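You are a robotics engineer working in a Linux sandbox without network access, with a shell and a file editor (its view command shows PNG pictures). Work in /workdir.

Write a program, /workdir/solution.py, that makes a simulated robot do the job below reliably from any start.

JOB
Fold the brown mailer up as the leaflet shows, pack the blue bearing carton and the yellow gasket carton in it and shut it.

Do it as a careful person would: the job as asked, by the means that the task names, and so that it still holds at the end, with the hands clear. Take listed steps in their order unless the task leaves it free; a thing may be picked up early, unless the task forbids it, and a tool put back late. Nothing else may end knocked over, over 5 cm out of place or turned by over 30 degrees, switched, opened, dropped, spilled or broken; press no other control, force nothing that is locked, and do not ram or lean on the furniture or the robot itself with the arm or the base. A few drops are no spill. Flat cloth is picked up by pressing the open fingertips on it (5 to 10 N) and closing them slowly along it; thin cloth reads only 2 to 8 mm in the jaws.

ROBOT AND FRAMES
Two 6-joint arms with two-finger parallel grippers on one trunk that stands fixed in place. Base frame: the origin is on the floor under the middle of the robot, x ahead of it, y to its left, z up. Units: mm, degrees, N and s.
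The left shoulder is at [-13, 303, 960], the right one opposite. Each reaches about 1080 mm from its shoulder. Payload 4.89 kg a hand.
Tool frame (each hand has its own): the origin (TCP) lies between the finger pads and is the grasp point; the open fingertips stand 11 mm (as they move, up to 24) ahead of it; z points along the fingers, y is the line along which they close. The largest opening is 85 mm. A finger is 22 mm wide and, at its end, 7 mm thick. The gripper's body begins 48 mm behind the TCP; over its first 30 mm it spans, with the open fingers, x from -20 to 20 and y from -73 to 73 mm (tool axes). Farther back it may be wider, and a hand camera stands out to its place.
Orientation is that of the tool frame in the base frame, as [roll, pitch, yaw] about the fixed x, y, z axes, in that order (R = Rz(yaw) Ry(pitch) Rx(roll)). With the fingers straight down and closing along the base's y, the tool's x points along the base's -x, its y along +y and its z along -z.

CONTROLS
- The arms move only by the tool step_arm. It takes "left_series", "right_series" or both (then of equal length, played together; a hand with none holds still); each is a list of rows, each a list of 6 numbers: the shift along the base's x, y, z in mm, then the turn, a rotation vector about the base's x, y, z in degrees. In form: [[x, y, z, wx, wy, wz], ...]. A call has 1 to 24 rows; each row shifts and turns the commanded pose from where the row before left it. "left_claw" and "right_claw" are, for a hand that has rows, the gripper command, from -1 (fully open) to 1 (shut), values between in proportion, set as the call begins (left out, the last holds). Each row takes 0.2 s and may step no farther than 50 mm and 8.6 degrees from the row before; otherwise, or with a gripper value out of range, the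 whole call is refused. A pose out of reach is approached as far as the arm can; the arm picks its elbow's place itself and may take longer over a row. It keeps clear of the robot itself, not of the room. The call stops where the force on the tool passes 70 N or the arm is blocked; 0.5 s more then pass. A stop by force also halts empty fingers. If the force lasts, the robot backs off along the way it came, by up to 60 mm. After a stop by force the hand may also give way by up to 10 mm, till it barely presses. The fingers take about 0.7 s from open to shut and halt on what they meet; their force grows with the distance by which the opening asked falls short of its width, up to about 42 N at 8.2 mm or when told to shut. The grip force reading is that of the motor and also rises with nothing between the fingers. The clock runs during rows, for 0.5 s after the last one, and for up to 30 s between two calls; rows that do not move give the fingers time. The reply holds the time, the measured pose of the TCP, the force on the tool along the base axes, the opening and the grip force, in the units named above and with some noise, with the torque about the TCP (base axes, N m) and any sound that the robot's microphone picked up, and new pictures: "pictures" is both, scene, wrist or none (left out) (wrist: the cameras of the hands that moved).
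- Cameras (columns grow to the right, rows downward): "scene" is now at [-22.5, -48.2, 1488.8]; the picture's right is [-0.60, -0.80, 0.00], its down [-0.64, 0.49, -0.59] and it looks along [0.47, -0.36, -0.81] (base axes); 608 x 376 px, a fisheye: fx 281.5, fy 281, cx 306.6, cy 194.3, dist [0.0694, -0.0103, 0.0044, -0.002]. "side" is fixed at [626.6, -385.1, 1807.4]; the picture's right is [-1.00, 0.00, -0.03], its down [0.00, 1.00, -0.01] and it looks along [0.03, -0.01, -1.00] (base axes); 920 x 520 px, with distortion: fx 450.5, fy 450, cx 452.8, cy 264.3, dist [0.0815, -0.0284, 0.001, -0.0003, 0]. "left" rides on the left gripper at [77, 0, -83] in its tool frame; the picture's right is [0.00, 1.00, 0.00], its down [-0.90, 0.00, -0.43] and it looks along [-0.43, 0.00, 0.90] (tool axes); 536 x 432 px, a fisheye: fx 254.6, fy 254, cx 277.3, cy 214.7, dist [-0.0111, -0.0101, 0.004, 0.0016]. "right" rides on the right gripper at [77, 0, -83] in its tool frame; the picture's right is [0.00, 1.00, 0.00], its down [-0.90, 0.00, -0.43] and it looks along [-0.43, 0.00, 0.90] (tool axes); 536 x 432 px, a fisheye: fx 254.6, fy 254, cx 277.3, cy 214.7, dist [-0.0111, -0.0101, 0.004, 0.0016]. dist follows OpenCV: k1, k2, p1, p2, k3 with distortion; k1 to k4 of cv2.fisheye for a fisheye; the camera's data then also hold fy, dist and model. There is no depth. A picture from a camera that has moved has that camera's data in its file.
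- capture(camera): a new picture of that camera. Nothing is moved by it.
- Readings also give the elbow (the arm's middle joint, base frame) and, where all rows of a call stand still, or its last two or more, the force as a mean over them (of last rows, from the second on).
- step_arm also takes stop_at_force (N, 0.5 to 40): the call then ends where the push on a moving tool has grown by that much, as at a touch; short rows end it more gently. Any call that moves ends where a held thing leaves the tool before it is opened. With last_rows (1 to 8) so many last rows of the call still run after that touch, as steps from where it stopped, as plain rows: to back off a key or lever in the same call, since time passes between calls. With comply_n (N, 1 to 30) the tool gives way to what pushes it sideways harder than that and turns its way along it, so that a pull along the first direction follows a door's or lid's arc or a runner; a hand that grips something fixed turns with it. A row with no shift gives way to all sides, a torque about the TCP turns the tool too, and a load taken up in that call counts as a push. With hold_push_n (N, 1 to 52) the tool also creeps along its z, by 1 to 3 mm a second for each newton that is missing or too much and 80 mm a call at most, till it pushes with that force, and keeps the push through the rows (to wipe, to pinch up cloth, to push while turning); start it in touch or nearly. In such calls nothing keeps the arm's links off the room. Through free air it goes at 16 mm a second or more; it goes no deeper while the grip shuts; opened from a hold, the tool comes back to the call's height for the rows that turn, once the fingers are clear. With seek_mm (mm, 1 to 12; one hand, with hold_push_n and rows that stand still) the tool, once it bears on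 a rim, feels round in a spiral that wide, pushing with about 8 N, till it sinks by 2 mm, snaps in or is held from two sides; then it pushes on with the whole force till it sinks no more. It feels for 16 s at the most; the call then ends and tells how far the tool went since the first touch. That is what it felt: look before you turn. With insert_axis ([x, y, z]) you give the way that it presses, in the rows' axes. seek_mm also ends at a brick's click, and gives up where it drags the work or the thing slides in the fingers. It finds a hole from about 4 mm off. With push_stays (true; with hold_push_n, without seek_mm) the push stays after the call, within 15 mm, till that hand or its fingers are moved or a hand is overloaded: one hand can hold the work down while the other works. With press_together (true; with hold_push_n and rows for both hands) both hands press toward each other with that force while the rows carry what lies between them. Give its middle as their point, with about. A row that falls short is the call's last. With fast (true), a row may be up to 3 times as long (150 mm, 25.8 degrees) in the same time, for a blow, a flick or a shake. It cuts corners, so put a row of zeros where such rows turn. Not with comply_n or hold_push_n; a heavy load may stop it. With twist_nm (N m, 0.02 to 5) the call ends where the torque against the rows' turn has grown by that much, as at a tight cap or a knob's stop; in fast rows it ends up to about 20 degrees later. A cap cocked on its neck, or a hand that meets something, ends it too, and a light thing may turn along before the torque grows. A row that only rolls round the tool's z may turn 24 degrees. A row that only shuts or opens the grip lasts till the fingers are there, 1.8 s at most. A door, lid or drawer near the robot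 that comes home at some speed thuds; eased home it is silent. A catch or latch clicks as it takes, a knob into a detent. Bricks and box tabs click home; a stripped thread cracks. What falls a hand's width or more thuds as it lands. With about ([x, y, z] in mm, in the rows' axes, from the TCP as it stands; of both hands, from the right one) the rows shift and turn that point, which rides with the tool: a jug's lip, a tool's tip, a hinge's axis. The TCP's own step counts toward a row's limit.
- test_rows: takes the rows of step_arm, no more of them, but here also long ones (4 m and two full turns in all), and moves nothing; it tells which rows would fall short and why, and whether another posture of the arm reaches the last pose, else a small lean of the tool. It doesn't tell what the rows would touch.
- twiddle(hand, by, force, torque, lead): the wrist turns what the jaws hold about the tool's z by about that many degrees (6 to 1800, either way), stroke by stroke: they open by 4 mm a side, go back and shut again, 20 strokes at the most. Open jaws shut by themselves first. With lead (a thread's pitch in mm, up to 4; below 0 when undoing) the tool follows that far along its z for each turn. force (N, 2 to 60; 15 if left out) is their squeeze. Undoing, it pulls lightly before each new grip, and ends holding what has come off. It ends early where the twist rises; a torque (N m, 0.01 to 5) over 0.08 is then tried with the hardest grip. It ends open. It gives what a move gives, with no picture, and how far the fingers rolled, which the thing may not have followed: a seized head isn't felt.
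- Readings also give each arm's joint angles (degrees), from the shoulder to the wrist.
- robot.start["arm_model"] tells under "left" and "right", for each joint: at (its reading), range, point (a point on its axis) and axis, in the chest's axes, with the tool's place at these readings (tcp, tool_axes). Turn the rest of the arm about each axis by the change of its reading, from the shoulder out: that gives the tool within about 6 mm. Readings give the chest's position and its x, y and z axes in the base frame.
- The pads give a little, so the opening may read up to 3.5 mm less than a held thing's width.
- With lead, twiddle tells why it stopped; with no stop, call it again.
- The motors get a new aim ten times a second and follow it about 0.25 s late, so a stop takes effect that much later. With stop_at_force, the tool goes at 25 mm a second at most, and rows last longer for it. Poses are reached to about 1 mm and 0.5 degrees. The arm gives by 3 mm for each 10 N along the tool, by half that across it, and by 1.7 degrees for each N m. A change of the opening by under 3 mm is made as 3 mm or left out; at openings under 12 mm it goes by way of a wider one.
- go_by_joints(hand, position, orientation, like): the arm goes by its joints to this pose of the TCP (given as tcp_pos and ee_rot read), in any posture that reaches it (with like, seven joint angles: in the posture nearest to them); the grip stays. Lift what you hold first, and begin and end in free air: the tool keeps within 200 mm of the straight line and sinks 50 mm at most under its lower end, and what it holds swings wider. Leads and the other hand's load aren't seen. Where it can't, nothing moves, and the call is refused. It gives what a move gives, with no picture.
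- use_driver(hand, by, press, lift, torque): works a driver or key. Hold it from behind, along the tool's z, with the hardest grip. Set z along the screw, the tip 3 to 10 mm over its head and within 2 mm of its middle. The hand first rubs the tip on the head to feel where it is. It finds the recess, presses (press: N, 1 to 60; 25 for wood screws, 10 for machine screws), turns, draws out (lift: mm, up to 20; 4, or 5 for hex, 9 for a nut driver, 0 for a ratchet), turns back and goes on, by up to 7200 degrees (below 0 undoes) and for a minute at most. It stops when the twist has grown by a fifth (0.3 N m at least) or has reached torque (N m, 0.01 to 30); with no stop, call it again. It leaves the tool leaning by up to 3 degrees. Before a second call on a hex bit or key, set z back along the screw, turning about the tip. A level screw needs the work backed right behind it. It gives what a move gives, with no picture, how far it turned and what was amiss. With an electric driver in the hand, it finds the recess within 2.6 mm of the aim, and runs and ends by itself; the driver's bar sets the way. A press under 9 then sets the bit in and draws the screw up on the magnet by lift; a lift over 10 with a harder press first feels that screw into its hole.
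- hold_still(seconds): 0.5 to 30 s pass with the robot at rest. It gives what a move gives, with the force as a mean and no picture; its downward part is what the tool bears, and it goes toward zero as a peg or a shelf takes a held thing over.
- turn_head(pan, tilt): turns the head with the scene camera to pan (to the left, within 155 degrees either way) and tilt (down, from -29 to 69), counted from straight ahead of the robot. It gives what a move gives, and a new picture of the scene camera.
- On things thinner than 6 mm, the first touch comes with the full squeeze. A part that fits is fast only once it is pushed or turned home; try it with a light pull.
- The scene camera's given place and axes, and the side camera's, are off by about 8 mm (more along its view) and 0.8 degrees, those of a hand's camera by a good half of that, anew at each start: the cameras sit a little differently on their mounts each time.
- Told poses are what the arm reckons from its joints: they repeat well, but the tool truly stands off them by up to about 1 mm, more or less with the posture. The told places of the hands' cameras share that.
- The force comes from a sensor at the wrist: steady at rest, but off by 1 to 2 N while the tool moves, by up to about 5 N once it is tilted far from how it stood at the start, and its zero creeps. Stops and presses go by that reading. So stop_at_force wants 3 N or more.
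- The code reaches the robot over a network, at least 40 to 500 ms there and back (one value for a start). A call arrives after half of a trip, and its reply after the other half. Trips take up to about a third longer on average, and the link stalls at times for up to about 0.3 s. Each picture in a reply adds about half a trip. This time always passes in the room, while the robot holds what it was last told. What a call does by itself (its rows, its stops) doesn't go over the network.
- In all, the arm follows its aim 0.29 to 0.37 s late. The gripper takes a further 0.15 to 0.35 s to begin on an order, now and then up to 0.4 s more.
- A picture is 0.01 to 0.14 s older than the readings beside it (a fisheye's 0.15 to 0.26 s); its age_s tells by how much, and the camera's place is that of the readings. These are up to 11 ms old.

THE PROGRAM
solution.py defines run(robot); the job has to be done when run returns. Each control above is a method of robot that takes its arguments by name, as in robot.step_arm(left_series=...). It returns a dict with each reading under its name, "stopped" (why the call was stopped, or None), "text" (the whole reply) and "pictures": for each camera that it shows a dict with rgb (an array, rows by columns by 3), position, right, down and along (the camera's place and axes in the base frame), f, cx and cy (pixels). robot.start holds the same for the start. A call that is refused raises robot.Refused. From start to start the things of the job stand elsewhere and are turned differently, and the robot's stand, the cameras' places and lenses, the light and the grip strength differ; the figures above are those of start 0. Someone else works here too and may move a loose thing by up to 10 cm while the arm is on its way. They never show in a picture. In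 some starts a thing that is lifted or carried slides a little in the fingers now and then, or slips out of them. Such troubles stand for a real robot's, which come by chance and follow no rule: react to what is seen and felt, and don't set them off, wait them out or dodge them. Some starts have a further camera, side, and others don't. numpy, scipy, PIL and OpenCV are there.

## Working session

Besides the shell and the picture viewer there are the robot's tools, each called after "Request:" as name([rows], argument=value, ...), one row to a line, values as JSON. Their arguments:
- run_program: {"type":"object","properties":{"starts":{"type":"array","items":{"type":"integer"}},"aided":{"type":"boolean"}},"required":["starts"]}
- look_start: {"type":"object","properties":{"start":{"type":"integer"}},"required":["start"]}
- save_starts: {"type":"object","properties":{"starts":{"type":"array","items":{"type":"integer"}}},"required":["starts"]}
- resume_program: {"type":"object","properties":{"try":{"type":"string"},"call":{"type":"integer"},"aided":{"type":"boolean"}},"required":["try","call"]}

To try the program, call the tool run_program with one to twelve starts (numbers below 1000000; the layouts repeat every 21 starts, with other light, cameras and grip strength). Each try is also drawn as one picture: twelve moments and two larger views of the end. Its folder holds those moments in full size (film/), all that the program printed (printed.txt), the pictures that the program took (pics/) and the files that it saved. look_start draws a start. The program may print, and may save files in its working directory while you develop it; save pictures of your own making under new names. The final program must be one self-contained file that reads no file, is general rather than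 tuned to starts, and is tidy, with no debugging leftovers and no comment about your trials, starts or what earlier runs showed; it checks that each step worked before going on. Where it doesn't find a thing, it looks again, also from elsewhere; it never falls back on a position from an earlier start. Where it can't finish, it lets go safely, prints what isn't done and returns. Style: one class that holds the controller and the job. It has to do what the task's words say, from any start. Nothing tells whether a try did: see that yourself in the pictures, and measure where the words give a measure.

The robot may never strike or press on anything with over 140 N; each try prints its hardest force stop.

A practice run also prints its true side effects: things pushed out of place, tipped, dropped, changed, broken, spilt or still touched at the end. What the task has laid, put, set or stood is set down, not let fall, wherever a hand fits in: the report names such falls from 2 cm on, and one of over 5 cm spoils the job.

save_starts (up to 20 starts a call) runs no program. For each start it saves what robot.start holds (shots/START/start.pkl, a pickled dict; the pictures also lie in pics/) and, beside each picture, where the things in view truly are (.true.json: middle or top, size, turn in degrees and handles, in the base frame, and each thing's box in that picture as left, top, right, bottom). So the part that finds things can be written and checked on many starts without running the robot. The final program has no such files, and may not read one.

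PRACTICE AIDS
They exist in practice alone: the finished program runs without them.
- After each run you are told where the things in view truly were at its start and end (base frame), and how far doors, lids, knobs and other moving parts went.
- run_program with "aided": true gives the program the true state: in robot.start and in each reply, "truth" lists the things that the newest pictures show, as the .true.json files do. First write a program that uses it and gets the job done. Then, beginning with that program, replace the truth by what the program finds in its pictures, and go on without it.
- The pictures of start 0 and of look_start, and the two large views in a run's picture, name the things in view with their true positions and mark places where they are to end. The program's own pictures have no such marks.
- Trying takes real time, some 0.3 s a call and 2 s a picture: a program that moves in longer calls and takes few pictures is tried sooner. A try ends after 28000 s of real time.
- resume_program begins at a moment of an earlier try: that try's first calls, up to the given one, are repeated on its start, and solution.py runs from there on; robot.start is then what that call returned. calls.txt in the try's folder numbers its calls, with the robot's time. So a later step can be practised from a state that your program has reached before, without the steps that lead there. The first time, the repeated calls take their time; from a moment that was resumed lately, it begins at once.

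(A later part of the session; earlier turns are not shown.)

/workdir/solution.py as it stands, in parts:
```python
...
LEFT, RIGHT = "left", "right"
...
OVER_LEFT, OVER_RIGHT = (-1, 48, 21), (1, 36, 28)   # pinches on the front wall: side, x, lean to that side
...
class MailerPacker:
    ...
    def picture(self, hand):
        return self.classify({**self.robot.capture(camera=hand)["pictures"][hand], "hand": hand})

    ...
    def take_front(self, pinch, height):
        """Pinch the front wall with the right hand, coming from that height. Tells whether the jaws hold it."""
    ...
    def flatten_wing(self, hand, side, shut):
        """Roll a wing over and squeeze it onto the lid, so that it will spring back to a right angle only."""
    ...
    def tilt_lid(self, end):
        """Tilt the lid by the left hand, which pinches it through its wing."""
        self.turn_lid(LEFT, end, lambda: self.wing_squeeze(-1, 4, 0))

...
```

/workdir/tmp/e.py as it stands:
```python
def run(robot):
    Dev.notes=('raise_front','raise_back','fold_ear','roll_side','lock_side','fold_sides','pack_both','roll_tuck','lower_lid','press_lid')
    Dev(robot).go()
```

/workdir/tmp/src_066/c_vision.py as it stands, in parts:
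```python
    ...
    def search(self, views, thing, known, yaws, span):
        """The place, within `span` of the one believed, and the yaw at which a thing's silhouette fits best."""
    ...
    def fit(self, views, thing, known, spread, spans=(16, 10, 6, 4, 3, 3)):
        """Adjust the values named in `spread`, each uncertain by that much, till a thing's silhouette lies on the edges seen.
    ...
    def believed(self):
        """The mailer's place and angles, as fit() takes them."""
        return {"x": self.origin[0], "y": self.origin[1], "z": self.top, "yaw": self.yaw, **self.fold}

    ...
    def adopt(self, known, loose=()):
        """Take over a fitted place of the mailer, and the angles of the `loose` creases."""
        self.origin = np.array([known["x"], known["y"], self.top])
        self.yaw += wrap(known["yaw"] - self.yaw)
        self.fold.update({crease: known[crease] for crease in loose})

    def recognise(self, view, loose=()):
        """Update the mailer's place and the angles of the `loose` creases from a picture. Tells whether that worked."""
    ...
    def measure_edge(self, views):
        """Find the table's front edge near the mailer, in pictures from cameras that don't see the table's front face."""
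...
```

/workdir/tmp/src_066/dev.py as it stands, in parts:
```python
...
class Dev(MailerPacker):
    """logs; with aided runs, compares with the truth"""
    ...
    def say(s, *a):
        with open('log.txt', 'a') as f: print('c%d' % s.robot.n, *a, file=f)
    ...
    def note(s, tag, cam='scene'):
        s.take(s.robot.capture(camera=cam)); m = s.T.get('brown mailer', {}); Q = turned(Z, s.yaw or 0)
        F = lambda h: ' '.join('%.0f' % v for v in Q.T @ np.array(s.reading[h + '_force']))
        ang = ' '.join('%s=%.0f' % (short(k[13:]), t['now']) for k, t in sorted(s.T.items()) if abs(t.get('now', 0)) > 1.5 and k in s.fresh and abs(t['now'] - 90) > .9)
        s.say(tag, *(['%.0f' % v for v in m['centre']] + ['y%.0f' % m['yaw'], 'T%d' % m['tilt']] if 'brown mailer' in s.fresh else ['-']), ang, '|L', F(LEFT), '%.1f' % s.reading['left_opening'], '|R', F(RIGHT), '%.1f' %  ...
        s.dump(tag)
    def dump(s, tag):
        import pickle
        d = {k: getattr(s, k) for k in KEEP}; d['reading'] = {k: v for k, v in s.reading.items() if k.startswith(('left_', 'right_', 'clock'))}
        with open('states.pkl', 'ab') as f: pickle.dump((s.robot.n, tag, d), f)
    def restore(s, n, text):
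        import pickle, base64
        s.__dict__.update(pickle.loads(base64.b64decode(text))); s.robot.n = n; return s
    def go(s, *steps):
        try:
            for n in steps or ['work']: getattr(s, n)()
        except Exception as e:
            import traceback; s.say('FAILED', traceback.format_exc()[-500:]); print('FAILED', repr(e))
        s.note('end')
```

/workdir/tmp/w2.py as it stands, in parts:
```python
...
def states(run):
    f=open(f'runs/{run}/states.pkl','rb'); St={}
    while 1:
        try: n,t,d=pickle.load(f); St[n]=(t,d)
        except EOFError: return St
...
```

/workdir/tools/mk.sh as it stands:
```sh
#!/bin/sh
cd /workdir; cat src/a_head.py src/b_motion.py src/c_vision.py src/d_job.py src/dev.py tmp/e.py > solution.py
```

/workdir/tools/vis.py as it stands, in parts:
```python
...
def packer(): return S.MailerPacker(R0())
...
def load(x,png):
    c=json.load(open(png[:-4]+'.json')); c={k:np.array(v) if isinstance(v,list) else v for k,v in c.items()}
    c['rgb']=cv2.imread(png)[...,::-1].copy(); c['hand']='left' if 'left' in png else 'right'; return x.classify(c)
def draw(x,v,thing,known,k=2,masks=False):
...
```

View /workdir/tmp/v.png

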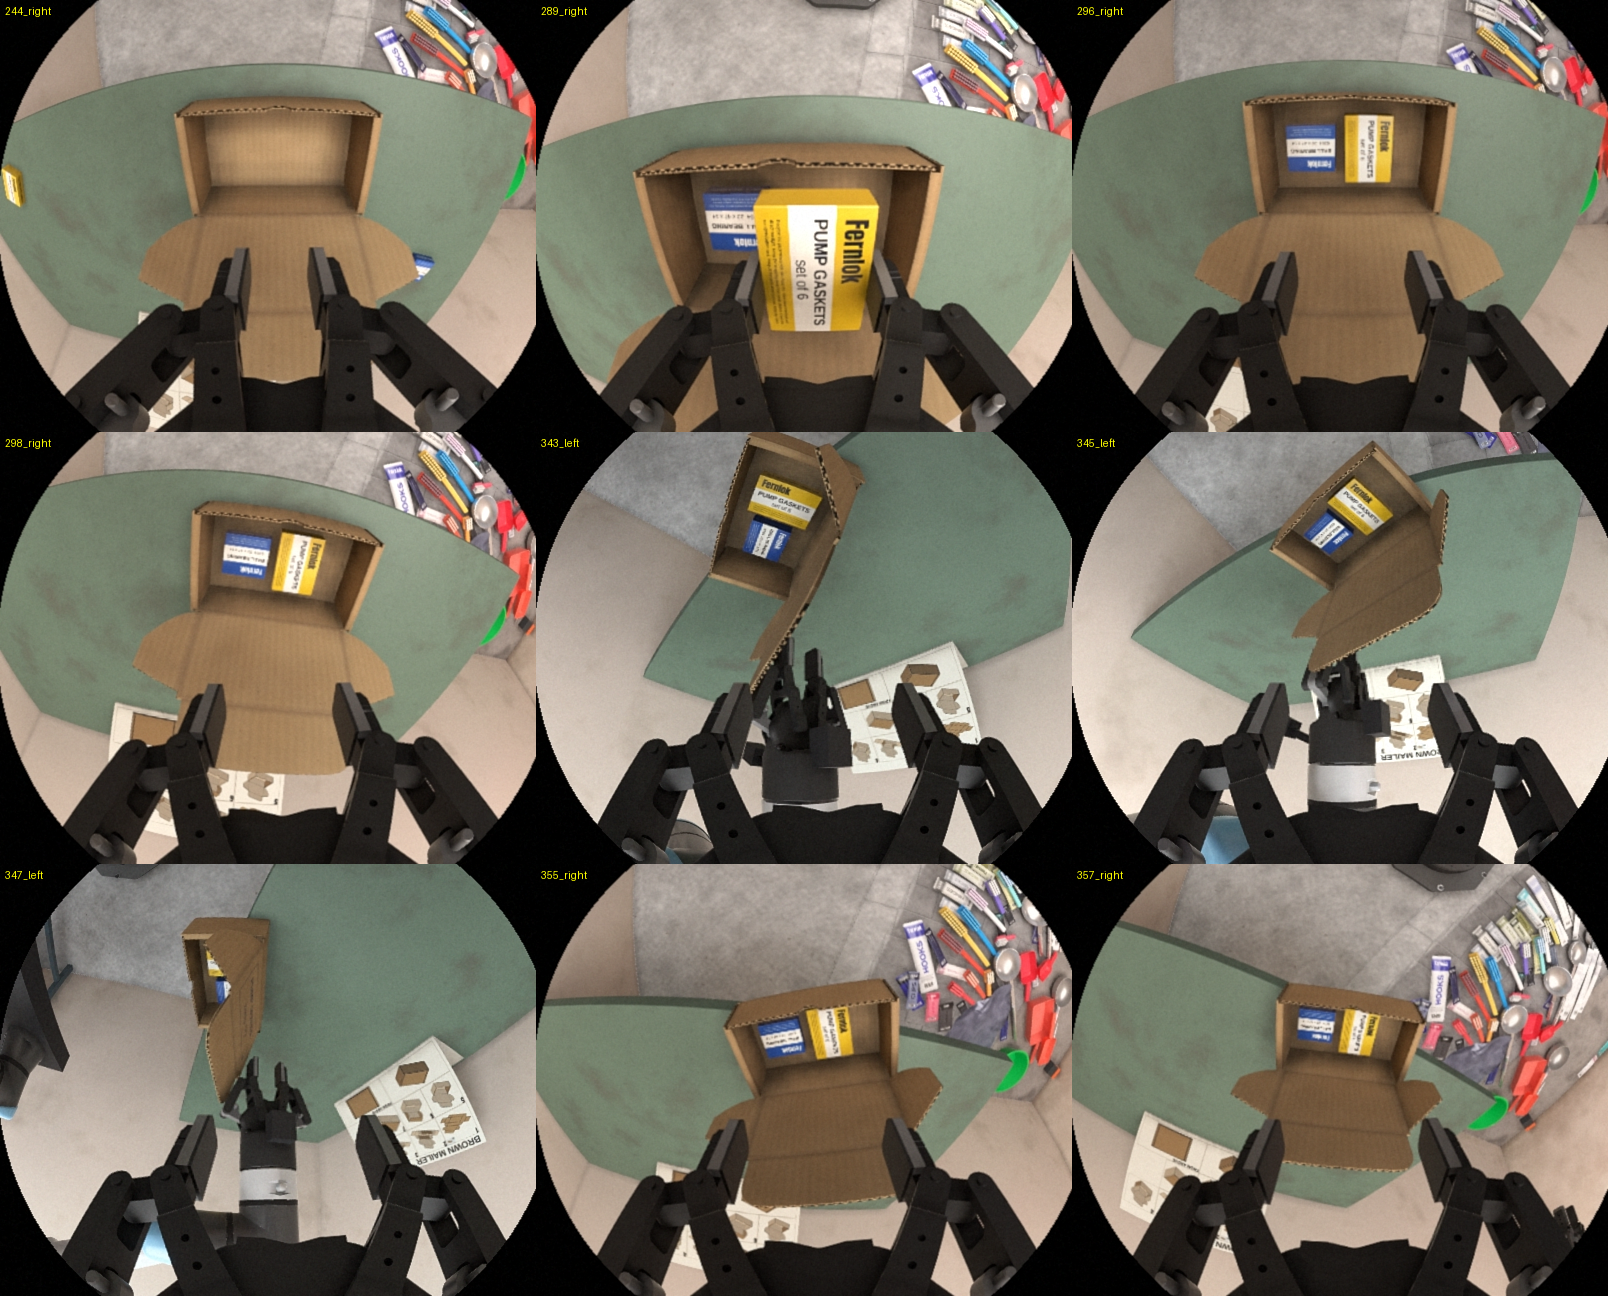

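```bash
cd /workdir; python3 - <<'E'
import re
def calls(r):
    return [(int(l.split()[0]),float(l.split()[1]),l.split()[3]) for l in open(f'runs/{r}/calls.txt') if l[0].isdigit()]
a=calls('066_start1004')
print('1004',[ (n,round(t-a[i-1][1],1)) if k!='capture' else 'CAP' for i,(n,t,k) in enumerate(a) if 252<n<300])
for r in ('066_start1003','066_start1005'):
    b=calls(r)
    caps=[i for i,c in enumerate(b) if c[2]=='capture']
    i0=caps[-3]
    print(r,[ (n,round(t-b[i-1][1],1)) if k!='capture' else 'CAP' for i,(n,t,k) in enumerate(b) if i0-3<i<=caps[-2]])
E
cat src/b_motion.py; cat src/dev.py; cat tmp/e_full.py; cat tools/res.py
```

```text
1004 [(253, 1.8), 'CAP', (255, 2.2), 'CAP', (257, 3.4), (258, 1.8), (259, 1.4), (260, 2.7), (261, 3.2), (262, 2.8), (263, 2.6), (264, 2.2), (265, 2.5), (266, 2.1), (267, 1.4), (268, 1.7), (269, 1.0), (270, 2.0), (271, 2.5), (272, 1.4), (273, 5.6), (274, 2.8), (275, 2.6), (276, 2.2), (277, 1.9), (278, 2.0), (279, 1.4), (280, 1.9), (281, 2.0), (282, 1.2), (283, 2.1), (284, 1.4), (285, 5.6), (286, 1.2), (287, 3.0), (288, 2.4), (289, 2.0), (290, 2.0), (291, 2.1), (292, 1.6), (293, 2.0), (294, 2.0), (295, 1.2), (296, 1.2), (297, 5.1), 'CAP', (299, 2.5)]
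066_start1003 ['CAP', (271, 2.2), 'CAP', (273, 3.2), (274, 1.8), (275, 1.3), (276, 2.5), (277, 3.2), (278, 2.7), (279, 2.5), (280, 2.2), (281, 1.7), (282, 1.9), (283, 1.4), (284, 2.0), (285, 1.9), (286, 2.1), (287, 1.4), (288, 5.6), (289, 2.8), (290, 2.5), (291, 2.1), (292, 1.8), (293, 1.9), (294, 2.0), (295, 0.9), (296, 0.9), (297, 2.0), (298, 1.1), (299, 1.9), (300, 1.4), (301, 5.5), (302, 1.1), (303, 3.0), (304, 2.3), (305, 1.9), (306, 2.0), (307, 1.9), (308, 1.5), (309, 2.0), (310, 1.3), (311, 1.2), (312, 1.1), (313, 1.1), (314, 5.0), 'CAP']
066_start1005 ['CAP', (280, 2.3), 'CAP', (282, 3.5), (283, 1.9), (284, 1.5), (285, 2.9), (286, 3.3), (287, 2.8), (288, 2.8), (289, 2.2), (290, 1.9), (291, 2.1), (292, 1.5), (293, 2.1), (294, 2.1), (295, 2.3), (296, 1.5), (297, 5.7), (298, 2.9), (299, 2.7), (300, 2.3), (301, 1.9), (302, 2.1), (303, 2.1), (304, 1.9), (305, 2.1), (306, 1.3), (307, 2.1), (308, 1.5), (309, 5.7), (310, 1.3), (311, 3.0), (312, 2.5), (313, 2.1), (314, 2.3), (315, 2.1), (316, 1.7), (317, 2.1), (318, 2.1), (319, 1.3), (320, 1.3), (321, 5.1), 'CAP']
    def __init__(self, robot):
        self.robot = robot
        self.reading = robot.start
        self.aim = {hand: self.measured(hand) for hand in (LEFT, RIGHT)}
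        self.top = None         # height of the table
        self.edge = None        # x of its front edge
        self.ends = None        # y of its right and left ends
        self.cartons = {}       # where each was last seen
        self.held = None        # the hand that holds one
        self.pinch = None       # how the right hand holds the front wall: from which side, how far out, at what lean
        self.origin = None      # the mailer's frame
        self.yaw = None
        self.fold = {}          # its creases' angles
        self.clicks = 0
        self.mounts = {f"{hand} {name}": 0.0 for hand in self.aim for name in MOUNT}
        self.calibrated = False
        self.green, self.light = {}, {}     # the table's tint and brightness in each camera
        self.rims = {thing: rims(thing) for thing in SOLIDS}

    # ------------------------------------------------------------------ motion

    def measured(self, hand):
        """The place and axes of a hand's TCP in the last reading."""
        axes = Rotation.from_euler("xyz", self.reading[hand + "_ee_rot"], degrees=True).as_matrix()
        return np.array(self.reading[hand + "_tcp_pos"], float), axes

    def rows(self, hand, way, mm, deg, rest):
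        """Rows that lead the hand through the poses of `way`, with the pose after each row."""
        place, axes = self.aim[hand]
        rows, poses = [], []
        for goal, goal_axes in way:
            shift = goal - place
            turn = Rotation.from_matrix(goal_axes @ axes.T).as_rotvec(degrees=True)
            count = int(max(1, np.ceil(np.linalg.norm(shift) / mm), np.ceil(np.linalg.norm(turn) / deg)))
            for k in np.arange(1, count + 1) / count:
                rows.append([float(v) for v in np.r_[shift, turn] / count])
                poses.append((place + k * shift, Rotation.from_rotvec(k * turn, degrees=True).as_matrix() @ axes))
            place, axes = goal, goal_axes
        return rows + [[0.0] * 6] * rest, poses + poses[-1:] * rest

    def commanded(self, hand):
        """The pose that the arm is being held to: where it stands, less what it has given to the load."""
        place, axes = self.measured(hand)
        load = np.asarray(self.reading[hand + "_force"]) @ axes
        return place - axes @ (load * [0.15, 0.15, 0.3]) * (np.linalg.norm(load) > 6), axes

    def move(self, hand, way, opening=None, mm=45, deg=8, rest=0, laden=False, **options):
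        """Lead a hand through poses of its TCP. Tells why it was stopped, or None."""
        rows, poses = self.rows(hand, way or [self.aim[hand]], mm, deg, rest)
        if opening is not None:
            options[hand + "_claw"] = float(np.clip(1 - opening / 42.5, -1, 1))
        while rows:
            self.reading = self.robot.step_arm(**{hand + "_series": rows[:24]}, **options)
            self.clicks += str(self.reading.get("heard")).count("click")
            stopped = self.reading["stopped"]
            if stopped:
                self.aim = {either: self.commanded(either) for either in self.aim}
                if laden or "left the tool" not in stopped:
                    return stopped
                # Board that slides off a finger halts the arm as if a load had been lost.
                done = min(int(re.search(r"row (\d+)", stopped).group(1)), len(poses) - 1)
                rows, poses = self.rows(hand, poses[done:], mm, deg, 0)
                continue
            short = [text for key, text in self.reading.items() if "out of reach" in key]
            if short:
                self.aim[hand] = self.measured(hand)
                raise RuntimeError(f"the {hand} hand fell short: {short[0]}")
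            self.aim[hand] = poses[:24][-1]
            rows, poses = rows[24:], poses[24:]
        if way and opening is None:
            self.check_aim(hand)
        return None

    def check_aim(self, hand):
        """Presses and stops shift the commanded pose; an unloaded hand shows where it is."""
        place, axes = self.measured(hand)
        unloaded = np.linalg.norm(self.reading[hand + "_force"]) < 6 and np.linalg.norm(self.reading[hand + "_wrist_torque"]) < 0.5
        if unloaded and np.linalg.norm(place - self.aim[hand][0]) > 2:
            self.aim[hand] = place, axes

    def back_off(self, hand, distance, **options):
        self.move(hand, [self.backed(self.aim[hand], distance)], **options)

    def grip(self, hand, opening):
        """Set the jaws and tell the opening that they reached."""
        self.move(hand, [], opening, rest=4)
        return self.reading[hand + "_opening"]

    def let_go(self, hand, opening=30):
        """Open the jaws and draw the hand back along its fingers."""
        self.grip(hand, opening)
        self.back_off(hand, 48, mm=20)

    def shifted(self, pose, shift):
        """That pose, moved along the mailer's axes."""
        return pose[0] + turned(Z, self.yaw) @ np.asarray(shift, float), pose[1]

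    @staticmethod
    def backed(pose, distance):
        """That pose, drawn back along the fingers."""
        return pose[0] - distance * pose[1][:, 2], pose[1]

    def swing(self, hand, place, bearing, lean=0):
        """Poses to downward(bearing, lean) at `place`; the camera never passes the bearing where the wrist's roll ends."""
        start, axes = self.aim[hand]
        upright = Rotation.align_vectors([-Z], [axes[:, 2]])[0].as_matrix() @ axes
        now = self.unwound(hand, start, bearing_of(upright))
        goal = self.unwound(hand, place, bearing)
        slant = Rotation.from_matrix(axes @ upright.T).as_rotvec()
        return [(start + k * (np.asarray(place, float) - start),
                 Rotation.from_rotvec((1 - k) * slant).as_matrix() @ downward(now + k * (goal - now), k * lean))
                for k in (1 / 3, 2 / 3, 1)]

    @staticmethod
    def homeward(hand, place):
        """The bearing from `place` to the arm's own base."""
        x, y = ARM_BASES[hand][:2] - place[:2]
        return np.degrees(np.arctan2(y, x)) % 360

    def unwound(self, hand, place, bearing):
        """That bearing, counted within half a turn of the homeward one."""
        return self.homeward(hand, place) + wrap(bearing - self.homeward(hand, place))

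    @staticmethod
    def stretch(hand, pose):
        """How far the wrist is from the arm's base in that pose; the arm is nearly straight at 910."""
        return np.linalg.norm(pose[0] - 242 * pose[1][:, 2] - ARM_BASES[hand])

    def rise(self, hand, height):
        """Lift a hand that is below that height, drawing it in as far as the arm needs."""
        place, axes = self.aim[hand]
        if place[2] < height - 5:
            place = np.array([*place[:2], height])
            while self.stretch(hand, (place, axes)) > 895:
                place = place + 5 * unit((ARM_BASES[hand] - place) * [1, 1, 0])
            self.move(hand, [(place, axes)])

    def park(self, hand):
        """Lift a hand and take it to its own side, out of the other's way."""
        rest = np.array([self.edge - 40, 330 if hand == LEFT else -540, self.top + 300])
        if np.linalg.norm(self.aim[hand][0] - rest) > 20:
            self.rise(hand, self.top + 260)
            self.move(hand, self.swing(hand, rest, 180))

    # ------------------------------------------------- poses in the mailer's frame

    def tips(self, point, axes, opening=0, panel="base"):
        """The TCP's pose that puts the middle between the fingertips at that point, which folds with the panel."""
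        turn, shift = folded(self.fold)[panel]
        frame = turned(Z, self.yaw)
        axes = frame @ turn @ axes
        return self.origin + frame @ (turn @ np.asarray(point, float) + shift) - reach(opening) * axes[:, 2], axes

    def touching(self, point, normal, axes):
        """The pose in which the shut fingertips' nearest corner lies on a panel at that mid-board point."""
        normal = np.asarray(normal, float)
        corner = np.clip(normal @ axes[:, :2] / 0.15, -1, 1) * [11, 7]
        return self.tips(np.asarray(point, float) + SKIN * normal + axes[:, :2] @ corner, axes)

    def on_lid_flap(self, crease, flat, angle, radius, axes, opening):
        """The pose in which the finger on the lid's inner side bears on the outside of a wing or the tuck flap."""
        normal = sin(angle) * flat - cos(angle) * Z
        point = np.asarray(crease, float) + radius * (cos(angle) * flat + sin(angle) * Z) + SKIN * (normal + Z)
        corner = np.clip(normal @ axes[:, :2] / 0.15, -1, 1) * [11, 3.75]
        finger = np.sign(axes[2, 1]) * (opening / 2 + 3.75)
        return self.tips(point + axes[:, :2] @ corner - finger * axes[:, 1], axes, opening, "lid")




np.set_printoptions(precision=1, suppress=True, linewidth=200)
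import os, sys
NAMES = {'blue': 'blue bearing carton', 'yellow': 'yellow gasket carton', 'mailer': 'brown mailer'}
def short(n): return ''.join(w[0] for w in n.split())
def truename(c): return 'brown mailer ' + {'front': 'front wall', 'back': 'back wall', 'tuck': 'tuck flap'}.get(c, c.replace('wing', 'lid wing').replace('outer', 'outer wall').replace('inner', 'inner wall').replace('top', 'wall top'))
class Counted:
    def __init__(s, r): s.r = r; s.n = 0; s.start = r.start; s.Refused = r.Refused
    def __getattr__(s, k):
        f = getattr(s.r, k)
        def g(*a, **kw): s.n += 1; return f(*a, **kw)
        return g
KEEP = 'aim top edge ends cartons held pinch origin yaw fold mounts calibrated green light reading'.split()
class Dev(MailerPacker):
    """logs; with aided runs, compares with the truth"""
    notes = (); shots = 0
    def __init__(s, robot):
        super().__init__(Counted(robot)); s.T = {}; s.fresh = set(); s.pushing = False
        for n in s.notes: s.wrapped(n)
    def wrapped(s, n):
        f = getattr(s, n)
        def g(*a, **k):
            r = f(*a, **k); s.note(n + str(a or '').replace(' ', '')); return r
        setattr(s, n, g)
    def take(s, o):
        t = o.get('truth') or []
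        if isinstance(t, dict): t = t.get('things', t)
        for k in t: s.T[k['name']] = k
        s.fresh = {k['name'] for k in t}
    def picture(s, hand):
        o = s.robot.capture(camera=hand); s.take(o); s.shots += 1
        return s.classify({**o['pictures'][hand], 'hand': hand})
    def say(s, *a):
        with open('log.txt', 'a') as f: print('c%d' % s.robot.n, *a, file=f)
    def who(s):
        f = sys._getframe(2); n = []
        while f: n.append(f.f_code.co_name); f = f.f_back
        return [k for k in n if k not in ('move', 'locate', 'recognise', 'g', 'grip', 'back_off', 'look', 'rise', 'carry', 'check_aim')][0]
    def off(s, thing, k):
        m = s.T.get(NAMES[thing])
        if not m or NAMES[thing] not in s.fresh: return '(%.0f %.0f %.0f)' % (k['x'], k['y'], k['yaw'])
        return '(%.0f %.0f %.0f) err %.1f %.1f %.1f' % (*m['centre'][:2], m['yaw'], k['x'] - m['centre'][0], k['y'] - m['centre'][1], wrap(k['yaw'] - m['yaw'], {'mailer': 360, 'blue': 90, 'yellow': 180}[thing]))
    def fit(s, views, thing, known, spread, *a):
        r = super().fit(views, thing, known, spread, *a); s.last = r; s.shares = getattr(s, 'shares', []) + ['%.2f' % r[1]]; return r
    def recognise(s, view, loose=()):
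        b = s.believed(); s.shares = []; r = super().recognise(view, loose); k = s.believed()
        s.say('#%d' % s.shots, s.who(), view['hand'][0], *s.shares, s.off('mailer', k), 'moved %.1f %.1f %.1f' % (k['x'] - b['x'], k['y'] - b['y'], k['yaw'] - b['yaw']),
              *['%s=%.0f/%.0f' % (short(c), k.get(c, 0), s.T.get(truename(c), {}).get('now', -99) if truename(c) in s.fresh else -99) for c in loose])
        return r
    def fit_carton(s, view, thing, *a):
        s.shares = []; r = super().fit_carton(view, thing, *a); s.say('#%d' % s.shots, s.who(), thing, *s.shares, r and s.off(thing, r)); return r
    def votes(self, view, angles):
        believed, other = (silhouette("mailer", {**self.believed(), **change}, eye(view, self.mounts)[0], MAP[0, 0], CELL, MAP.shape[:2]) for change in ({}, angles))
        v = self.mapped([view], "mailer", self.top)[other > cv2.dilate(believed, np.ones((3, 3)))]; return '%d/%d' % (v.sum(), len(v))
    def sticks_out(s, view, angles):
        r = super().sticks_out(view, angles); s.say('  sticks', *map(short, angles), s.votes(view, angles), r); return r
    def slid(s, *a): r = super().slid(*a); s.say('  slid', r, a[1], 'grip', s.reading[s.held[0] + '_opening'], s.reading[s.held[0] + '_gripper_force']); return r
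    def give_up(s):
        import traceback; s.say('GIVING UP', *[l.split(', in ')[-1] for l in traceback.format_exc().splitlines() if 'File' in l], traceback.format_exc()[-120:]); s.note('stuck'); super().give_up()
    def survey(s): super().survey(); s.say('survey top %.1f edge %.0f' % (s.top, s.edge), s.ends, s.off('mailer', s.believed()), s.cartons)
    def bare(s, hand, place):
        got = []; m = s.mapped
        s.mapped = lambda v, k, h: (got.append(m(v, k, h)), got[-1])[1]
        r = super().bare(hand, place); del s.mapped
        s.say('  bare', place, '%.2f' % got[-1][np.linalg.norm(MAP - place, axis=-1) < 32].mean(), 'ok' if r else 'KEY no', s.cartons); return r
    def touch_table(s): super().touch_table(); s.say('touched %.1f' % s.top)
    def calibrate(s): s.shares = []; super().calibrate(); s.say('calibrated', *s.shares, np.array(list(s.mounts.values())), 'edge %.1f' % s.edge, s.off('mailer', s.believed()))
    def check_aim(s, hand):
        p, R = s.commanded(hand); q, Q = s.aim[hand]
        a = np.degrees(Rotation.from_matrix(R @ Q.T).magnitude()); d = np.linalg.norm(p - q)
        if (d > 4.5 or a > 3.5) and not s.pushing: s.say('  OFF', s.who(), hand[0], p - q, round(a, 1), np.array(s.reading[hand + '_force']))
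        super().check_aim(hand)
    def move(s, hand, way, opening=None, **kw):
        s.pushing = 'hold_push_n' in kw
        r = super().move(hand, way, opening, **kw)
        if 'stop_at_force' in kw and s.who() in ('press_lid', 'regain'): s.say('  touch', s.who(), bool(r), '%.1f' % (s.measured(hand)[0][2] - way[-1][0][2]))
        if r and 'as much as was asked' not in r: s.say('  STOP', s.who(), hand, r[:70])
        for k, v in s.reading.items():
            if not k.startswith(('left_', 'right_', 'clock', 'chest', 'head', 'stopped', 'truth', 'text', 'pictures', 'hardest press', 'stops so far')) and 'joints allow' not in k: s.say('  KEY', s.who(), k[:60], str(v)[:70])
        return r
    def note(s, tag, cam='scene'):
        s.take(s.robot.capture(camera=cam)); m = s.T.get('brown mailer', {}); Q = turned(Z, s.yaw or 0)
        F = lambda h: ' '.join('%.0f' % v for v in Q.T @ np.array(s.reading[h + '_force']))
        ang = ' '.join('%s=%.0f' % (short(k[13:]), t['now']) for k, t in sorted(s.T.items()) if abs(t.get('now', 0)) > 1.5 and k in s.fresh and abs(t['now'] - 90) > .9)
        s.say(tag, *(['%.0f' % v for v in m['centre']] + ['y%.0f' % m['yaw'], 'T%d' % m['tilt']] if 'brown mailer' in s.fresh else ['-']), ang, '|L', F(LEFT), '%.1f' % s.reading['left_opening'], '|R', F(RIGHT), '%.1f' % s.reading['right_opening'])
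        s.dump(tag)
    def dump(s, tag):
        import pickle
        d = {k: getattr(s, k) for k in KEEP}; d['reading'] = {k: v for k, v in s.reading.items() if k.startswith(('left_', 'right_', 'clock'))}
        with open('states.pkl', 'ab') as f: pickle.dump((s.robot.n, tag, d), f)
    def restore(s, n, text):
        import pickle, base64
        s.__dict__.update(pickle.loads(base64.b64decode(text))); s.robot.n = n; return s
    def go(s, *steps):
        try:
            for n in steps or ['work']: getattr(s, n)()
        except Exception as e:
            import traceback; s.say('FAILED', traceback.format_exc()[-500:]); print('FAILED', repr(e))
        s.note('end')
def run(robot):
    Dev.notes=('raise_front','raise_back','fold_ear','roll_side','lock_side','fold_sides','pack_both','roll_tuck','lower_lid','press_lid')
    Dev(robot).go()
"""res.py try call 'python lines using x' -> tmp/e.py that restores the Dev state dumped at that call"""
import sys,pickle,base64,os
f=open(f'/workdir/runs/{sys.argv[1]}/states.pkl','rb'); S={}
while 1:
    try: n,t,d=pickle.load(f); S[n]=(t,d)
    except EOFError: break
if len(sys.argv)<3: print({n:t for n,(t,d) in S.items()}); sys.exit()
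n=int(sys.argv[2]); body=sys.stdin.read()
open('/workdir/tmp/e.py','w').write("def run(robot):\n    Dev.notes=%s\n    x=Dev(robot).restore(%d,%r)\n    def steps():\n%s\n    x.steps=steps; x.go('steps')\n"%(tuple(sys.argv[3].split()) if len(sys.argv)>3 else (),n,base64.b64encode(pickle.dumps(S[n][1])).decode(),''.join('        '+l+'\n' for l in body.splitlines())))
os.system('/workdir/tools/mk.sh'); print('restored',S[n][0])
```

```bash
cd /workdir; export PYTHONPATH=tools:$PYTHONPATH; cat tools/vis.py; grep -h "touched\|calibrated" runs/053_start17/log.txt runs/064_start2*/log.txt | head -8; cat runs/066_start1004/pics/296_right.json; sed -n 1,200p src/a_head.py
```

```text
"""helpers to try the vision on saved pictures"""
import sys; sys.path[:0]=['/workdir/tools','/workdir']
import numpy as np, cv2, json, glob, pickle, time, solution as S
np.set_printoptions(precision=1,suppress=True,linewidth=200)
class R0:
    start={h+k:v for h in('left','right') for k,v in(('_ee_rot',[0,0,0]),('_tcp_pos',[0,0,0]))}
def packer(): return S.MailerPacker(R0())
def truth(*files):
    T={}
    for f in files:
        for t in json.load(open(f))['things']: T[t['name']]=t
    return T
def load(x,png):
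    c=json.load(open(png[:-4]+'.json')); c={k:np.array(v) if isinstance(v,list) else v for k,v in c.items()}
    c['rgb']=cv2.imread(png)[...,::-1].copy(); c['hand']='left' if 'left' in png else 'right'; return x.classify(c)
def draw(x,v,thing,known,k=2,masks=False):
    im=v['rgb'][...,::-1].copy()
    if masks:
        im=(im*.5).astype(np.uint8)
        for n,c in(('table',(0,110,0)),('mailer',(0,60,120)),('blue',(120,0,0)),('yellow',(0,120,120))): im[v[n]]+=np.array(c,np.uint8)
        im[~v['open']]=0
    im=cv2.resize(im,None,fx=k,fy=k,interpolation=cv2.INTER_CUBIC)
    if known:
        known={**x.mounts,**known}
        for (o,h),a,t in zip(S.SOLIDS[thing].values(),*S.placed(thing,known)):
            o=np.array(o,float); o=np.concatenate([o[i]+(o[(i+1)%len(o)]-o[i])*np.linspace(0,1,6)[:,None] for i in range(len(o))])
            u=S.project(v,known,np.c_[o,np.full(len(o),h)]@a.T+t); cv2.polylines(im,[np.round(((u+.5)*k-.5)*16).astype(np.int32)],True,(255,0,255),1,cv2.LINE_AA,4)
        r,p,n,_=x.edges(v,thing,known,3)
        for q in p: cv2.circle(im,tuple(np.round(((q+.5)*k-.5)*16).astype(int)),16,(0,255,255),-1,cv2.LINE_AA,4)
    return im
c12 touched 740.0
c64 calibrated 0.99 [-2.3 -4.8  0.6 -0.   0.1 -0.2 -1.9 -4.3 -7.2  0.3  0.4  0.4] edge 593.0 (654 -118 -92) err 0.4 -0.3 -0.1
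c14 touched 739.7
c65 calibrated 1.00 [  2.8   0.7 -10.9  -0.2   0.1  -0.    0.6   1.1  -4.2  -0.2  -0.1  -0. ] edge 592.5 (662 -153 -91) err 0.6 1.1 -0.7
c14 touched 739.8
c64 calibrated 0.99 [ 1.6  0.2  1.3 -0.  -0.  -0.3  4.2  1.7  2.1 -0.1  0.2  0.3] edge 592.0 (659 -117 -91) err -0.0 0.8 -0.8
c14 touched 740.8
c65 calibrated 0.99 [ 0.9  0.2  0.5 -0.2  0.5  0.3  2.7 -0.4 -5.6  0.4 -0.3  0.1] edge 594.5 (656 -123 -92) err 0.2 1.2 0.3
{"position": [614.5, -125.5, 1021.2], "right": [-0.0104, 0.9999, -0.0007], "down": [0.8604, 0.0093, 0.5095], "along": [0.5094, 0.0047, -0.8605], "f": 254.6, "cx": 277.3, "cy": 214.7, "fy": 254.0, "dist": [-0.0111, -0.0101, 0.004, 0.0016], "model": "fisheye", "age_s": 0.18}"""Fold a roll-end mailer from its flat blank, pack two cartons in it and shut it."""
import contextlib
import itertools
import re

import cv2
import numpy as np
from scipy.spatial.transform import Rotation

X, Y, Z = np.eye(3)
LEFT, RIGHT = "left", "right"
SIDES = {-1: LEFT, 1: RIGHT}
OTHER = {LEFT: RIGHT, RIGHT: LEFT}

# The mailer, in mm. Its frame: origin under the middle of the base, x to its right wall, y to the lid.
SKIN = 1.4                      # half the board's thickness; the creases lie in mid-board
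HALF_X, HALF_Y = 93.2, 56.5     # half the base's size
SIDE, RIM = 63.1, 6.7           # height of an outer side wall, width of the top of the double wall
EAR_X, WING_X = 89.8, 81.9      # the creases of the ears and of the lid's wings
LID_Y, TUCK_Y = 119.3, 229.1    # the creases of the lid and of its tuck flap on the flat blank


def mirrored(points):
    return points + [(-x, y) for x, y in points[::-1]]


def blank():
    """The panels as they lie flat: the panel that each hangs on, a point of that crease, the way from there into it, its outline."""
    front = [(90, -HALF_Y), (90, -120), (10.5, -120), (7.5, -112.5), (1, -109.5)]
    tuck = [(77, TUCK_Y), (77, 265), (75.5, 272.5), (71, 279.5), (64.5, 284), (57, 285.5)]
    inner = [(163, -53.5), (223, -50.5), (223, -39), (225.7, -37), (225.7, -21), (223, -19)]
    ear = [(EAR_X, 59.5), (140, 59.5), (142, 62), (142, 101), (117, 115.5), (EAR_X, 117.3)]
    wing = [(WING_X, 121), (90, 123), (104, 130), (116.5, 140.5), (135.5, 168), (135.5, 202), (WING_X, 223)]
    panels = {
        "base": (None, (0, 0), (0, 1), mirrored([(HALF_X, -HALF_Y), (HALF_X, HALF_Y)])),
        "front": ("base", (0, -HALF_Y), (0, -1), mirrored(front)[::-1]),
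        "back": ("base", (0, HALF_Y), (0, 1), mirrored([(90, HALF_Y), (90, LID_Y)])),
        "lid": ("back", (0, LID_Y), (0, 1), mirrored([(82, LID_Y), (82, TUCK_Y)])),
        "tuck": ("lid", (0, TUCK_Y), (0, 1), mirrored(tuck)),
    }
    for sign, side in SIDES.items():
        flaps = {
            "outer": ("base", HALF_X, [(HALF_X, -57.5), (156.3, -57.5), (156.3, 57.5), (HALF_X, 57.5)]),
            "top": (side + " outer", 156.3, [(156.3, -53.5), (163, -53.5), (163, 53.5), (156.3, 53.5)]),
            "inner": (side + " top", 163, inner + [(x, -y) for x, y in inner[::-1]]),
            "back ear": ("back", EAR_X, ear),
            "front ear": ("front", EAR_X, [(x, -y) for x, y in ear[::-1]]),
            "wing": ("lid", WING_X, wing),
        }
        for name, (parent, crease, outline) in flaps.items():
            panels[f"{side} {name}"] = (parent, (sign * crease, 0), (sign, 0), [(sign * x, y) for x, y in outline][::sign])
    return panels


PANELS = blank()

# The things of the job as sets of prisms: outline and height.
SIZES = {"blue": (52, 52, 18), "yellow": (75, 50, 20)}
SOLIDS = {name: {"base": (mirrored([(x / 2, -y / 2), (x / 2, y / 2)]), z)} for name, (x, y, z) in SIZES.items()}
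SOLIDS["mailer"] = {name: (panel[3], 2 * SKIN) for name, panel in PANELS.items()}

ARM_BASES = {LEFT: np.array([60, 420, 960]), RIGHT: np.array([60, -420, 960])}
CAMERA = np.array([77, 0, -83])     # a hand camera's place in the tool's frame
GRIPPER = np.array([24, 76, 75])    # the room that the open gripper needs about its TCP
SIGHT = 9                           # a line of sight at this angle to the fingers passes well clear of them
MOUNT = [f"mount {k}" for k in range(6)]    # how far a camera sits off its told pose: mm, then degrees

OVER_LEFT, OVER_RIGHT = (-1, 48, 21), (1, 36, 28)   # pinches on the front wall: side, x, lean to that side
# How the left fingertips sweep the back wall up: its angle, their distance from the crease, their pitch.
BACK_SWEEP = [(0, 55, 22), (15, 55, 22), (30, 55, 24), (45, 55, 28), (60, 55, 35), (75, 55, 42), (90, 55, 48), (105, 55, 52),
              (116, 55, 56), (130, 55, 60), (145, 55, 66)]
TUCK = 115                          # the tuck flap's angle as it enters the mailer
TUCK_LEAN = 26                      # the angle between the lid and the fingers that hold its corner with the tuck flap
TUCK_GAP = 35.6                     # the opening of the jaws across that corner

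# The map of the table top: x and y of its cells.
CELL = 4
MAP = np.stack(np.meshgrid(np.arange(300, 1400, CELL), np.arange(-1200, 600, CELL)), -1)


def cos(angle):
    return np.cos(np.radians(angle))


def sin(angle):
    return np.sin(np.radians(angle))


def wrap(angle, period=360):
    return (angle + period / 2) % period - period / 2


def unit(vector):
    return np.asarray(vector, float) / np.linalg.norm(vector)


def turned(axis, angle):
    return Rotation.from_rotvec(unit(axis) * np.radians(angle)).as_matrix()


def tool(along, camera):
    """Tool axes with the fingers pointing `along` and the hand camera on the side `camera`."""
    z = unit(along)
    x = unit(np.asarray(camera, float) - np.dot(camera, z) * z)
    return np.column_stack([x, np.cross(z, x), z])


def downward(bearing, lean=0):
    """Fingers down, the hand camera toward that bearing and the hand leaning to that side."""
    toward = np.array([cos(bearing), sin(bearing), 0])
    return tool(-cos(lean) * Z - sin(lean) * toward, toward)


def bearing_of(axes):
    """The side on which the hand camera is."""
    return np.degrees(np.arctan2(axes[1, 0], axes[0, 0]))


def reach(opening):
    """How far the fingertips stand ahead of the TCP."""
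    return np.interp(opening, [0, 10, 30, 42, 52, 65, 75, 85], [23.5, 23.7, 22.8, 21.6, 19.8, 17, 14.1, 10.7])


def folded(angles):
    """For each panel, the turn and shift that take it from the flat blank to its place at these crease angles."""
    places = {None: (np.eye(3), np.zeros(3))}
    for name, (parent, crease, inward, _) in PANELS.items():
        turn, pivot = turned((inward[1], -inward[0], 0), angles.get(name, 0)), np.array([*crease, SKIN])
        axes, shift = places[parent]
        places[name] = axes @ turn, shift + axes @ (pivot - turn @ pivot)
    return places


def placed(thing, known):
    """The turns and shifts that put a thing's prisms in the base frame."""
    frame, origin = turned(Z, known["yaw"]), np.array([known["x"], known["y"], known["z"]])
    places = [folded(known)["base"]] if thing in SIZES else list(folded(known).values())[1:]
    return np.array([frame @ axes for axes, _ in places]), np.array([frame @ shift + origin for _, shift in places])


def rims(thing):
    """Points along the rims of a thing's prisms, as rows: prism, point, direction, -1 below or 1 on top."""
    rows = []
    for index, (outline, height) in enumerate(SOLIDS[thing].values()):
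        corners = np.array(outline, float)
        for start, end in zip(corners, np.roll(corners, -1, 0)):
            length = np.linalg.norm(end - start)
            for k in np.arange(2.5, length - 2, 1.5 if thing in SIZES else 4) / length:
                point, along = start + k * (end - start), (end - start) / length
                rows += [(index, *point, 0, *along, 0, -1), (index, *point, height, *along, 0, 1)]
    return np.array(rows)


def posed(rows, places):
    """The points of rows of rims() in the base frame, for prisms at these places, and the axes of each one's prism."""
    axes, shifts = (part[rows[:, 0].astype(int)] for part in places)
    return np.einsum("nij,nj->ni", axes, rows[:, 1:4]) + shifts, axes


def eye(view, known):
    """The place and axes of a picture's camera, corrected for the way that it sits on its mount."""
    offset = np.array([known[f"{view['hand']} {name}"] for name in MOUNT])
    axes = np.column_stack([view["right"], view["down"], view["along"]])
    return view["position"] + axes @ offset[:3], axes @ Rotation.from_rotvec(offset[3:], degrees=True).as_matrix()


def project(view, known, points):
    """Where points appear in a fisheye picture."""
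    place, axes = eye(view, known)
    rays = (points - place) @ axes
    off_axis = np.linalg.norm(rays[..., :2], axis=-1, keepdims=True) + 1e-9
    angle = np.arctan2(off_axis, rays[..., 2:])
    angle = angle * np.polyval([*view["dist"][::-1], 1], angle ** 2)
    return rays[..., :2] / off_axis * angle * [view["f"], view["fy"]] + [view["cx"], view["cy"]]


def sample(image, pixels):
    return cv2.remap(image.astype(np.float32), pixels.astype(np.float32), None, cv2.INTER_LINEAR)


def on_plane(place, points, height):
    """x and y at which the lines of sight from `place` to the points meet a level plane."""
    rays = points - place
    return place[:2] + rays[..., :2] * (height - place[2]) / np.minimum(rays[..., 2:], -1)


def silhouette(thing, known, place, corner, cell, shape):
    """The cells of the table's plane that a thing hides from an eye at `place`."""
    mask = np.zeros(shape, np.uint8)
    for (outline, height), axes, shift in zip(SOLIDS[thing].values(), *placed(thing, known)):
        low, high = [(on_plane(place, np.c_[outline, np.full(len(outline), z)] @ axes.T + shift, known["z"]) - corner) / cell
                     for z in (0, height)]
        for face in [low, high, *np.stack([low, np.roll(low, 1, 0), np.roll(high, 1, 0), high], 1)]:
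            cv2.fillPoly(mask, [np.round(np.clip(face, -1e4, 1e4) * 16).astype(np.int32)], 1, shift=4)
    return mask


class MailerPacker:
    """The right hand holds and turns the mailer at the table's edge, the left hand folds it."""
```

```bash
cd /workdir; export PYTHONPATH=tools:$PYTHONPATH; cat > tools/recon.py <<'E'
"""recon.py RUN cal-pics... : rebuild mounts from a final run's pictures"""
from vis import *
def recon(run, cal, first):
    x=packer(); x.top=740.; x.edge=593; x.ends=np.array([-900,300.]); x.yaw=-90
    P=lambda n:f'/workdir/runs/{run}/pics/{n}.png'
    for n in first: load(x,P(n))
    views=[load(x,P(n)) for n in cal]
    x.origin=np.array([660,-120,740.])
    k=x.search(views[:1],'mailer',x.believed(),np.arange(-110,-70,4),200)[1]; x.adopt(k)
    spread={"x": 10, "y": 10, "yaw": 2, "z": 0.3, **dict(zip(x.mounts, ([5] * 3 + [0.5] * 3) * 2))}
    known, share = x.fit(views, "mailer", {**x.believed(), **dict.fromkeys(x.mounts, 0)}, spread, (20, 14, 10, 6, 4, 3, 3))
    x.mounts={n:known[n] for n in x.mounts}; x.calibrated=True; x.adopt(known); x.measure_edge(views)
    print(share,np.array(list(x.mounts.values())),x.origin,x.yaw,x.edge)
    return x,P
E
python3 - <<'E'
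from recon import *
x,P=recon('066_start1004',['066_left','068_left','071_left','076_right','078_right','081_right'],['006_left','009_right'])
import pickle
f=open('/workdir/runs/053_start17/states.pkl','rb')
while 1:
    try: n,t,d=pickle.load(f)
    except EOFError: break
    if t.startswith('fold_sides'): fold=d['fold']; print(fold)
x.fold=dict(fold); x.origin=np.array([683,-120,740.]); x.yaw=-90
ims=[]
for n,loose in (('244_right',['lid','tuck']),('259_left',['lid','tuck']),('266_left',['lid','tuck']),('274_left',['lid','tuck']),('296_right',['lid','tuck']),('298_right',['lid','tuck','left wing','right wing'])):
    v=load(x,P(n)); r=x.recognise(v,loose); print(n,r,x.origin,round(x.yaw,1),{k:round(x.fold.get(k,0),1) for k in loose})
    ims.append(draw(x,v,'mailer',x.believed()))
cv2.imwrite('/workdir/tmp/v.png',np.hstack([ims[-2],ims[-1]])[100:750,200:-200])
pickle.dump({k:getattr(x,k) for k in 'top edge ends origin yaw fold mounts calibrated green light'.split()},open('/workdir/tmp/s1004.pkl','wb'))
E
grep -h "retake_front" runs/064_start2*/log.txt | grep lw= | cut -c1-200
```

```text
0.990625 [-3.4 -0.4  1.1 -0.5 -0.6 -0.2 -1.   0.2 -1.5  0.1  0.3  0.3] [ 654.7 -119.3  740. ] -92.33862356723557 593.5
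{'front': 91, 'back': 90, 'lid': np.float64(-11.072135253243035), 'left back ear': 90, 'right back ear': 90, 'tuck': np.float64(-0.6176641327335368), 'right front ear': 90, 'right outer': 90, 'right top': 90, 'right inner': 90, 'left front ear': 90, 'left outer': 90, 'left top': 90, 'left inner': 90}
244_right True [ 683.9 -119.4  740. ] -89.9 {'lid': np.float64(-10.8), 'tuck': np.float64(-0.5)}
259_left True [ 683.9 -119.2  740. ] -89.8 {'lid': np.float64(-10.9), 'tuck': np.float64(-0.5)}
266_left True [ 684.  -119.5  740. ] -90.0 {'lid': np.float64(-10.7), 'tuck': np.float64(-0.5)}
274_left True [ 684.5 -124.8  740. ] -89.9 {'lid': np.float64(-10.4), 'tuck': np.float64(-0.4)}
296_right True [ 684.  -124.5  740. ] -89.8 {'lid': np.float64(-10.9), 'tuck': np.float64(1.2)}
298_right True [ 683.7 -124.8  740. ] -89.8 {'lid': np.float64(-11.1), 'tuck': np.float64(1.0), 'left wing': np.float64(0.2), 'right wing': np.float64(-0.2)}
c277 #33 retake_front r 0.99 (681 -161 -89) err 0.3 1.0 -0.7 moved 0.1 0.2 -0.1 l=-10/-10 lw=-1/0 rw=-0/0 t=-1/-1
c284 #35 retake_front r 0.99 (681 -128 -90) err -0.3 -0.5 0.2 moved 0.1 0.2 -0.1 l=-11/-10 lw=-0/0 rw=-0/0 t=1/-1
c270 #32 retake_front r 0.99 (683 -127 -90) err -0.7 0.7 0.2 moved -0.3 0.1 0.0 l=-10/-10 lw=-1/0 rw=0/0 t=0/-1
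c313 #38 retake_front r 0.99 (782 -133 -90) err 0.6 1.6 0.5 moved -0.3 0.2 0.0 l=-10/-10 lw=-1/0 rw=-0/0 t=-2/-1
c260 #31 retake_front r 0.98 (733 -128 -90) err -0.0 0.3 0.1 moved -0.2 -0.1 0.0 l=-11/-10 lw=-1/0 rw=-0/0 t=0/-1
c290 #34 retake_front r 0.97 (682 -126 -90) err -0.8 0.3 0.3 moved 0.0 0.1 -0.0 l=-10/-10 lw=-0/1 rw=-0/0 t=-3/-1
c293 #35 retake_front r 0.98 (683 -125 -89) err -0.8 -0.9 -0.4 moved -0.2 -0.1 0.0 l=-10/-9 lw=0/0 rw=-0/0 t=1/-1
c320 #38 retake_front r 0.98 (735 -132 -90) err -1.1 0.2 -0.3 moved -0.5 -0.1 -0.0 l=-10/-10 lw=-0/0 rw=-0/0 t=-0/-1
c289 #34 retake_front r 0.99 (683 -127 -90) err 0.0 0.9 0.3 moved 0.1 -0.1 0.1 l=-10/-10 lw=-1/0 rw=0/0 t=-0/-1
```

View /workdir/tmp/v.png

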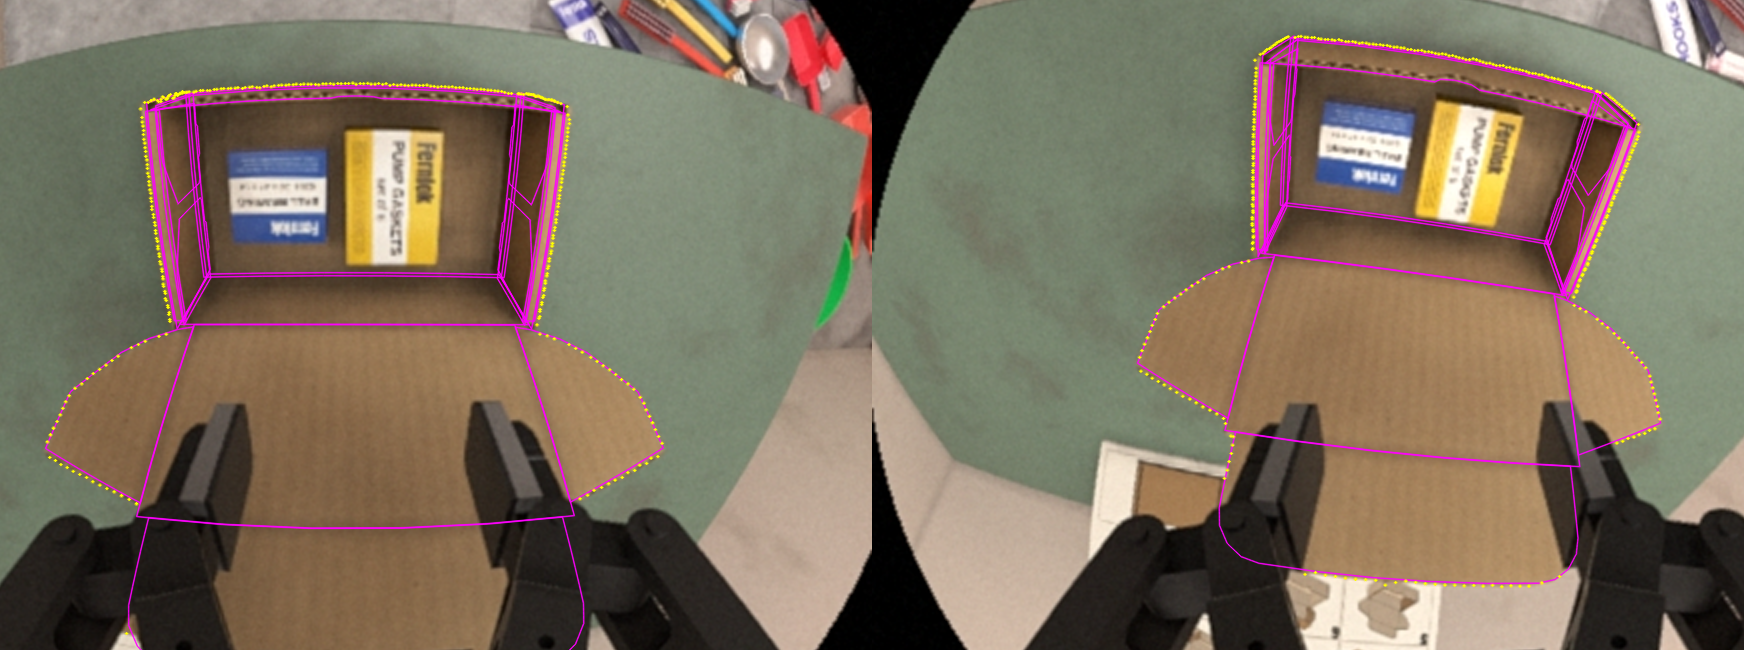

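```bash
cd /workdir; export PYTHONPATH=tools:$PYTHONPATH; python3 - <<'E'
import pickle,base64
d=pickle.load(open('tmp/s1004.pkl','rb'))
d['cartons']={}
open('tmp/e.py','w').write('''def run(robot):
    x=Dev(robot).restore(255,%r)
    mv=x.move
    def move(hand,way,opening=None,**kw):
        n=x.robot.n; r=mv(hand,way,opening,**kw)
        if x.robot.n>n+1 or r: x.say('   calls',x.robot.n-n,r)
        x.note(sys._getframe(1).f_code.co_name+' '+hand[0]); return r
    def steps():
        view=x.picture(RIGHT); x.recognise(view,["lid","left wing","right wing","tuck"])
        x.move=move
        x.take_front(OVER_RIGHT,60)
        x.flatten_wing(LEFT,-1,4)
        x.tilt_lid(8)
    x.steps=steps; x.go('steps')
'''%base64.b64encode(pickle.dumps(d)).decode())
E
sh tools/mk.sh
```

```text
(no output)
```

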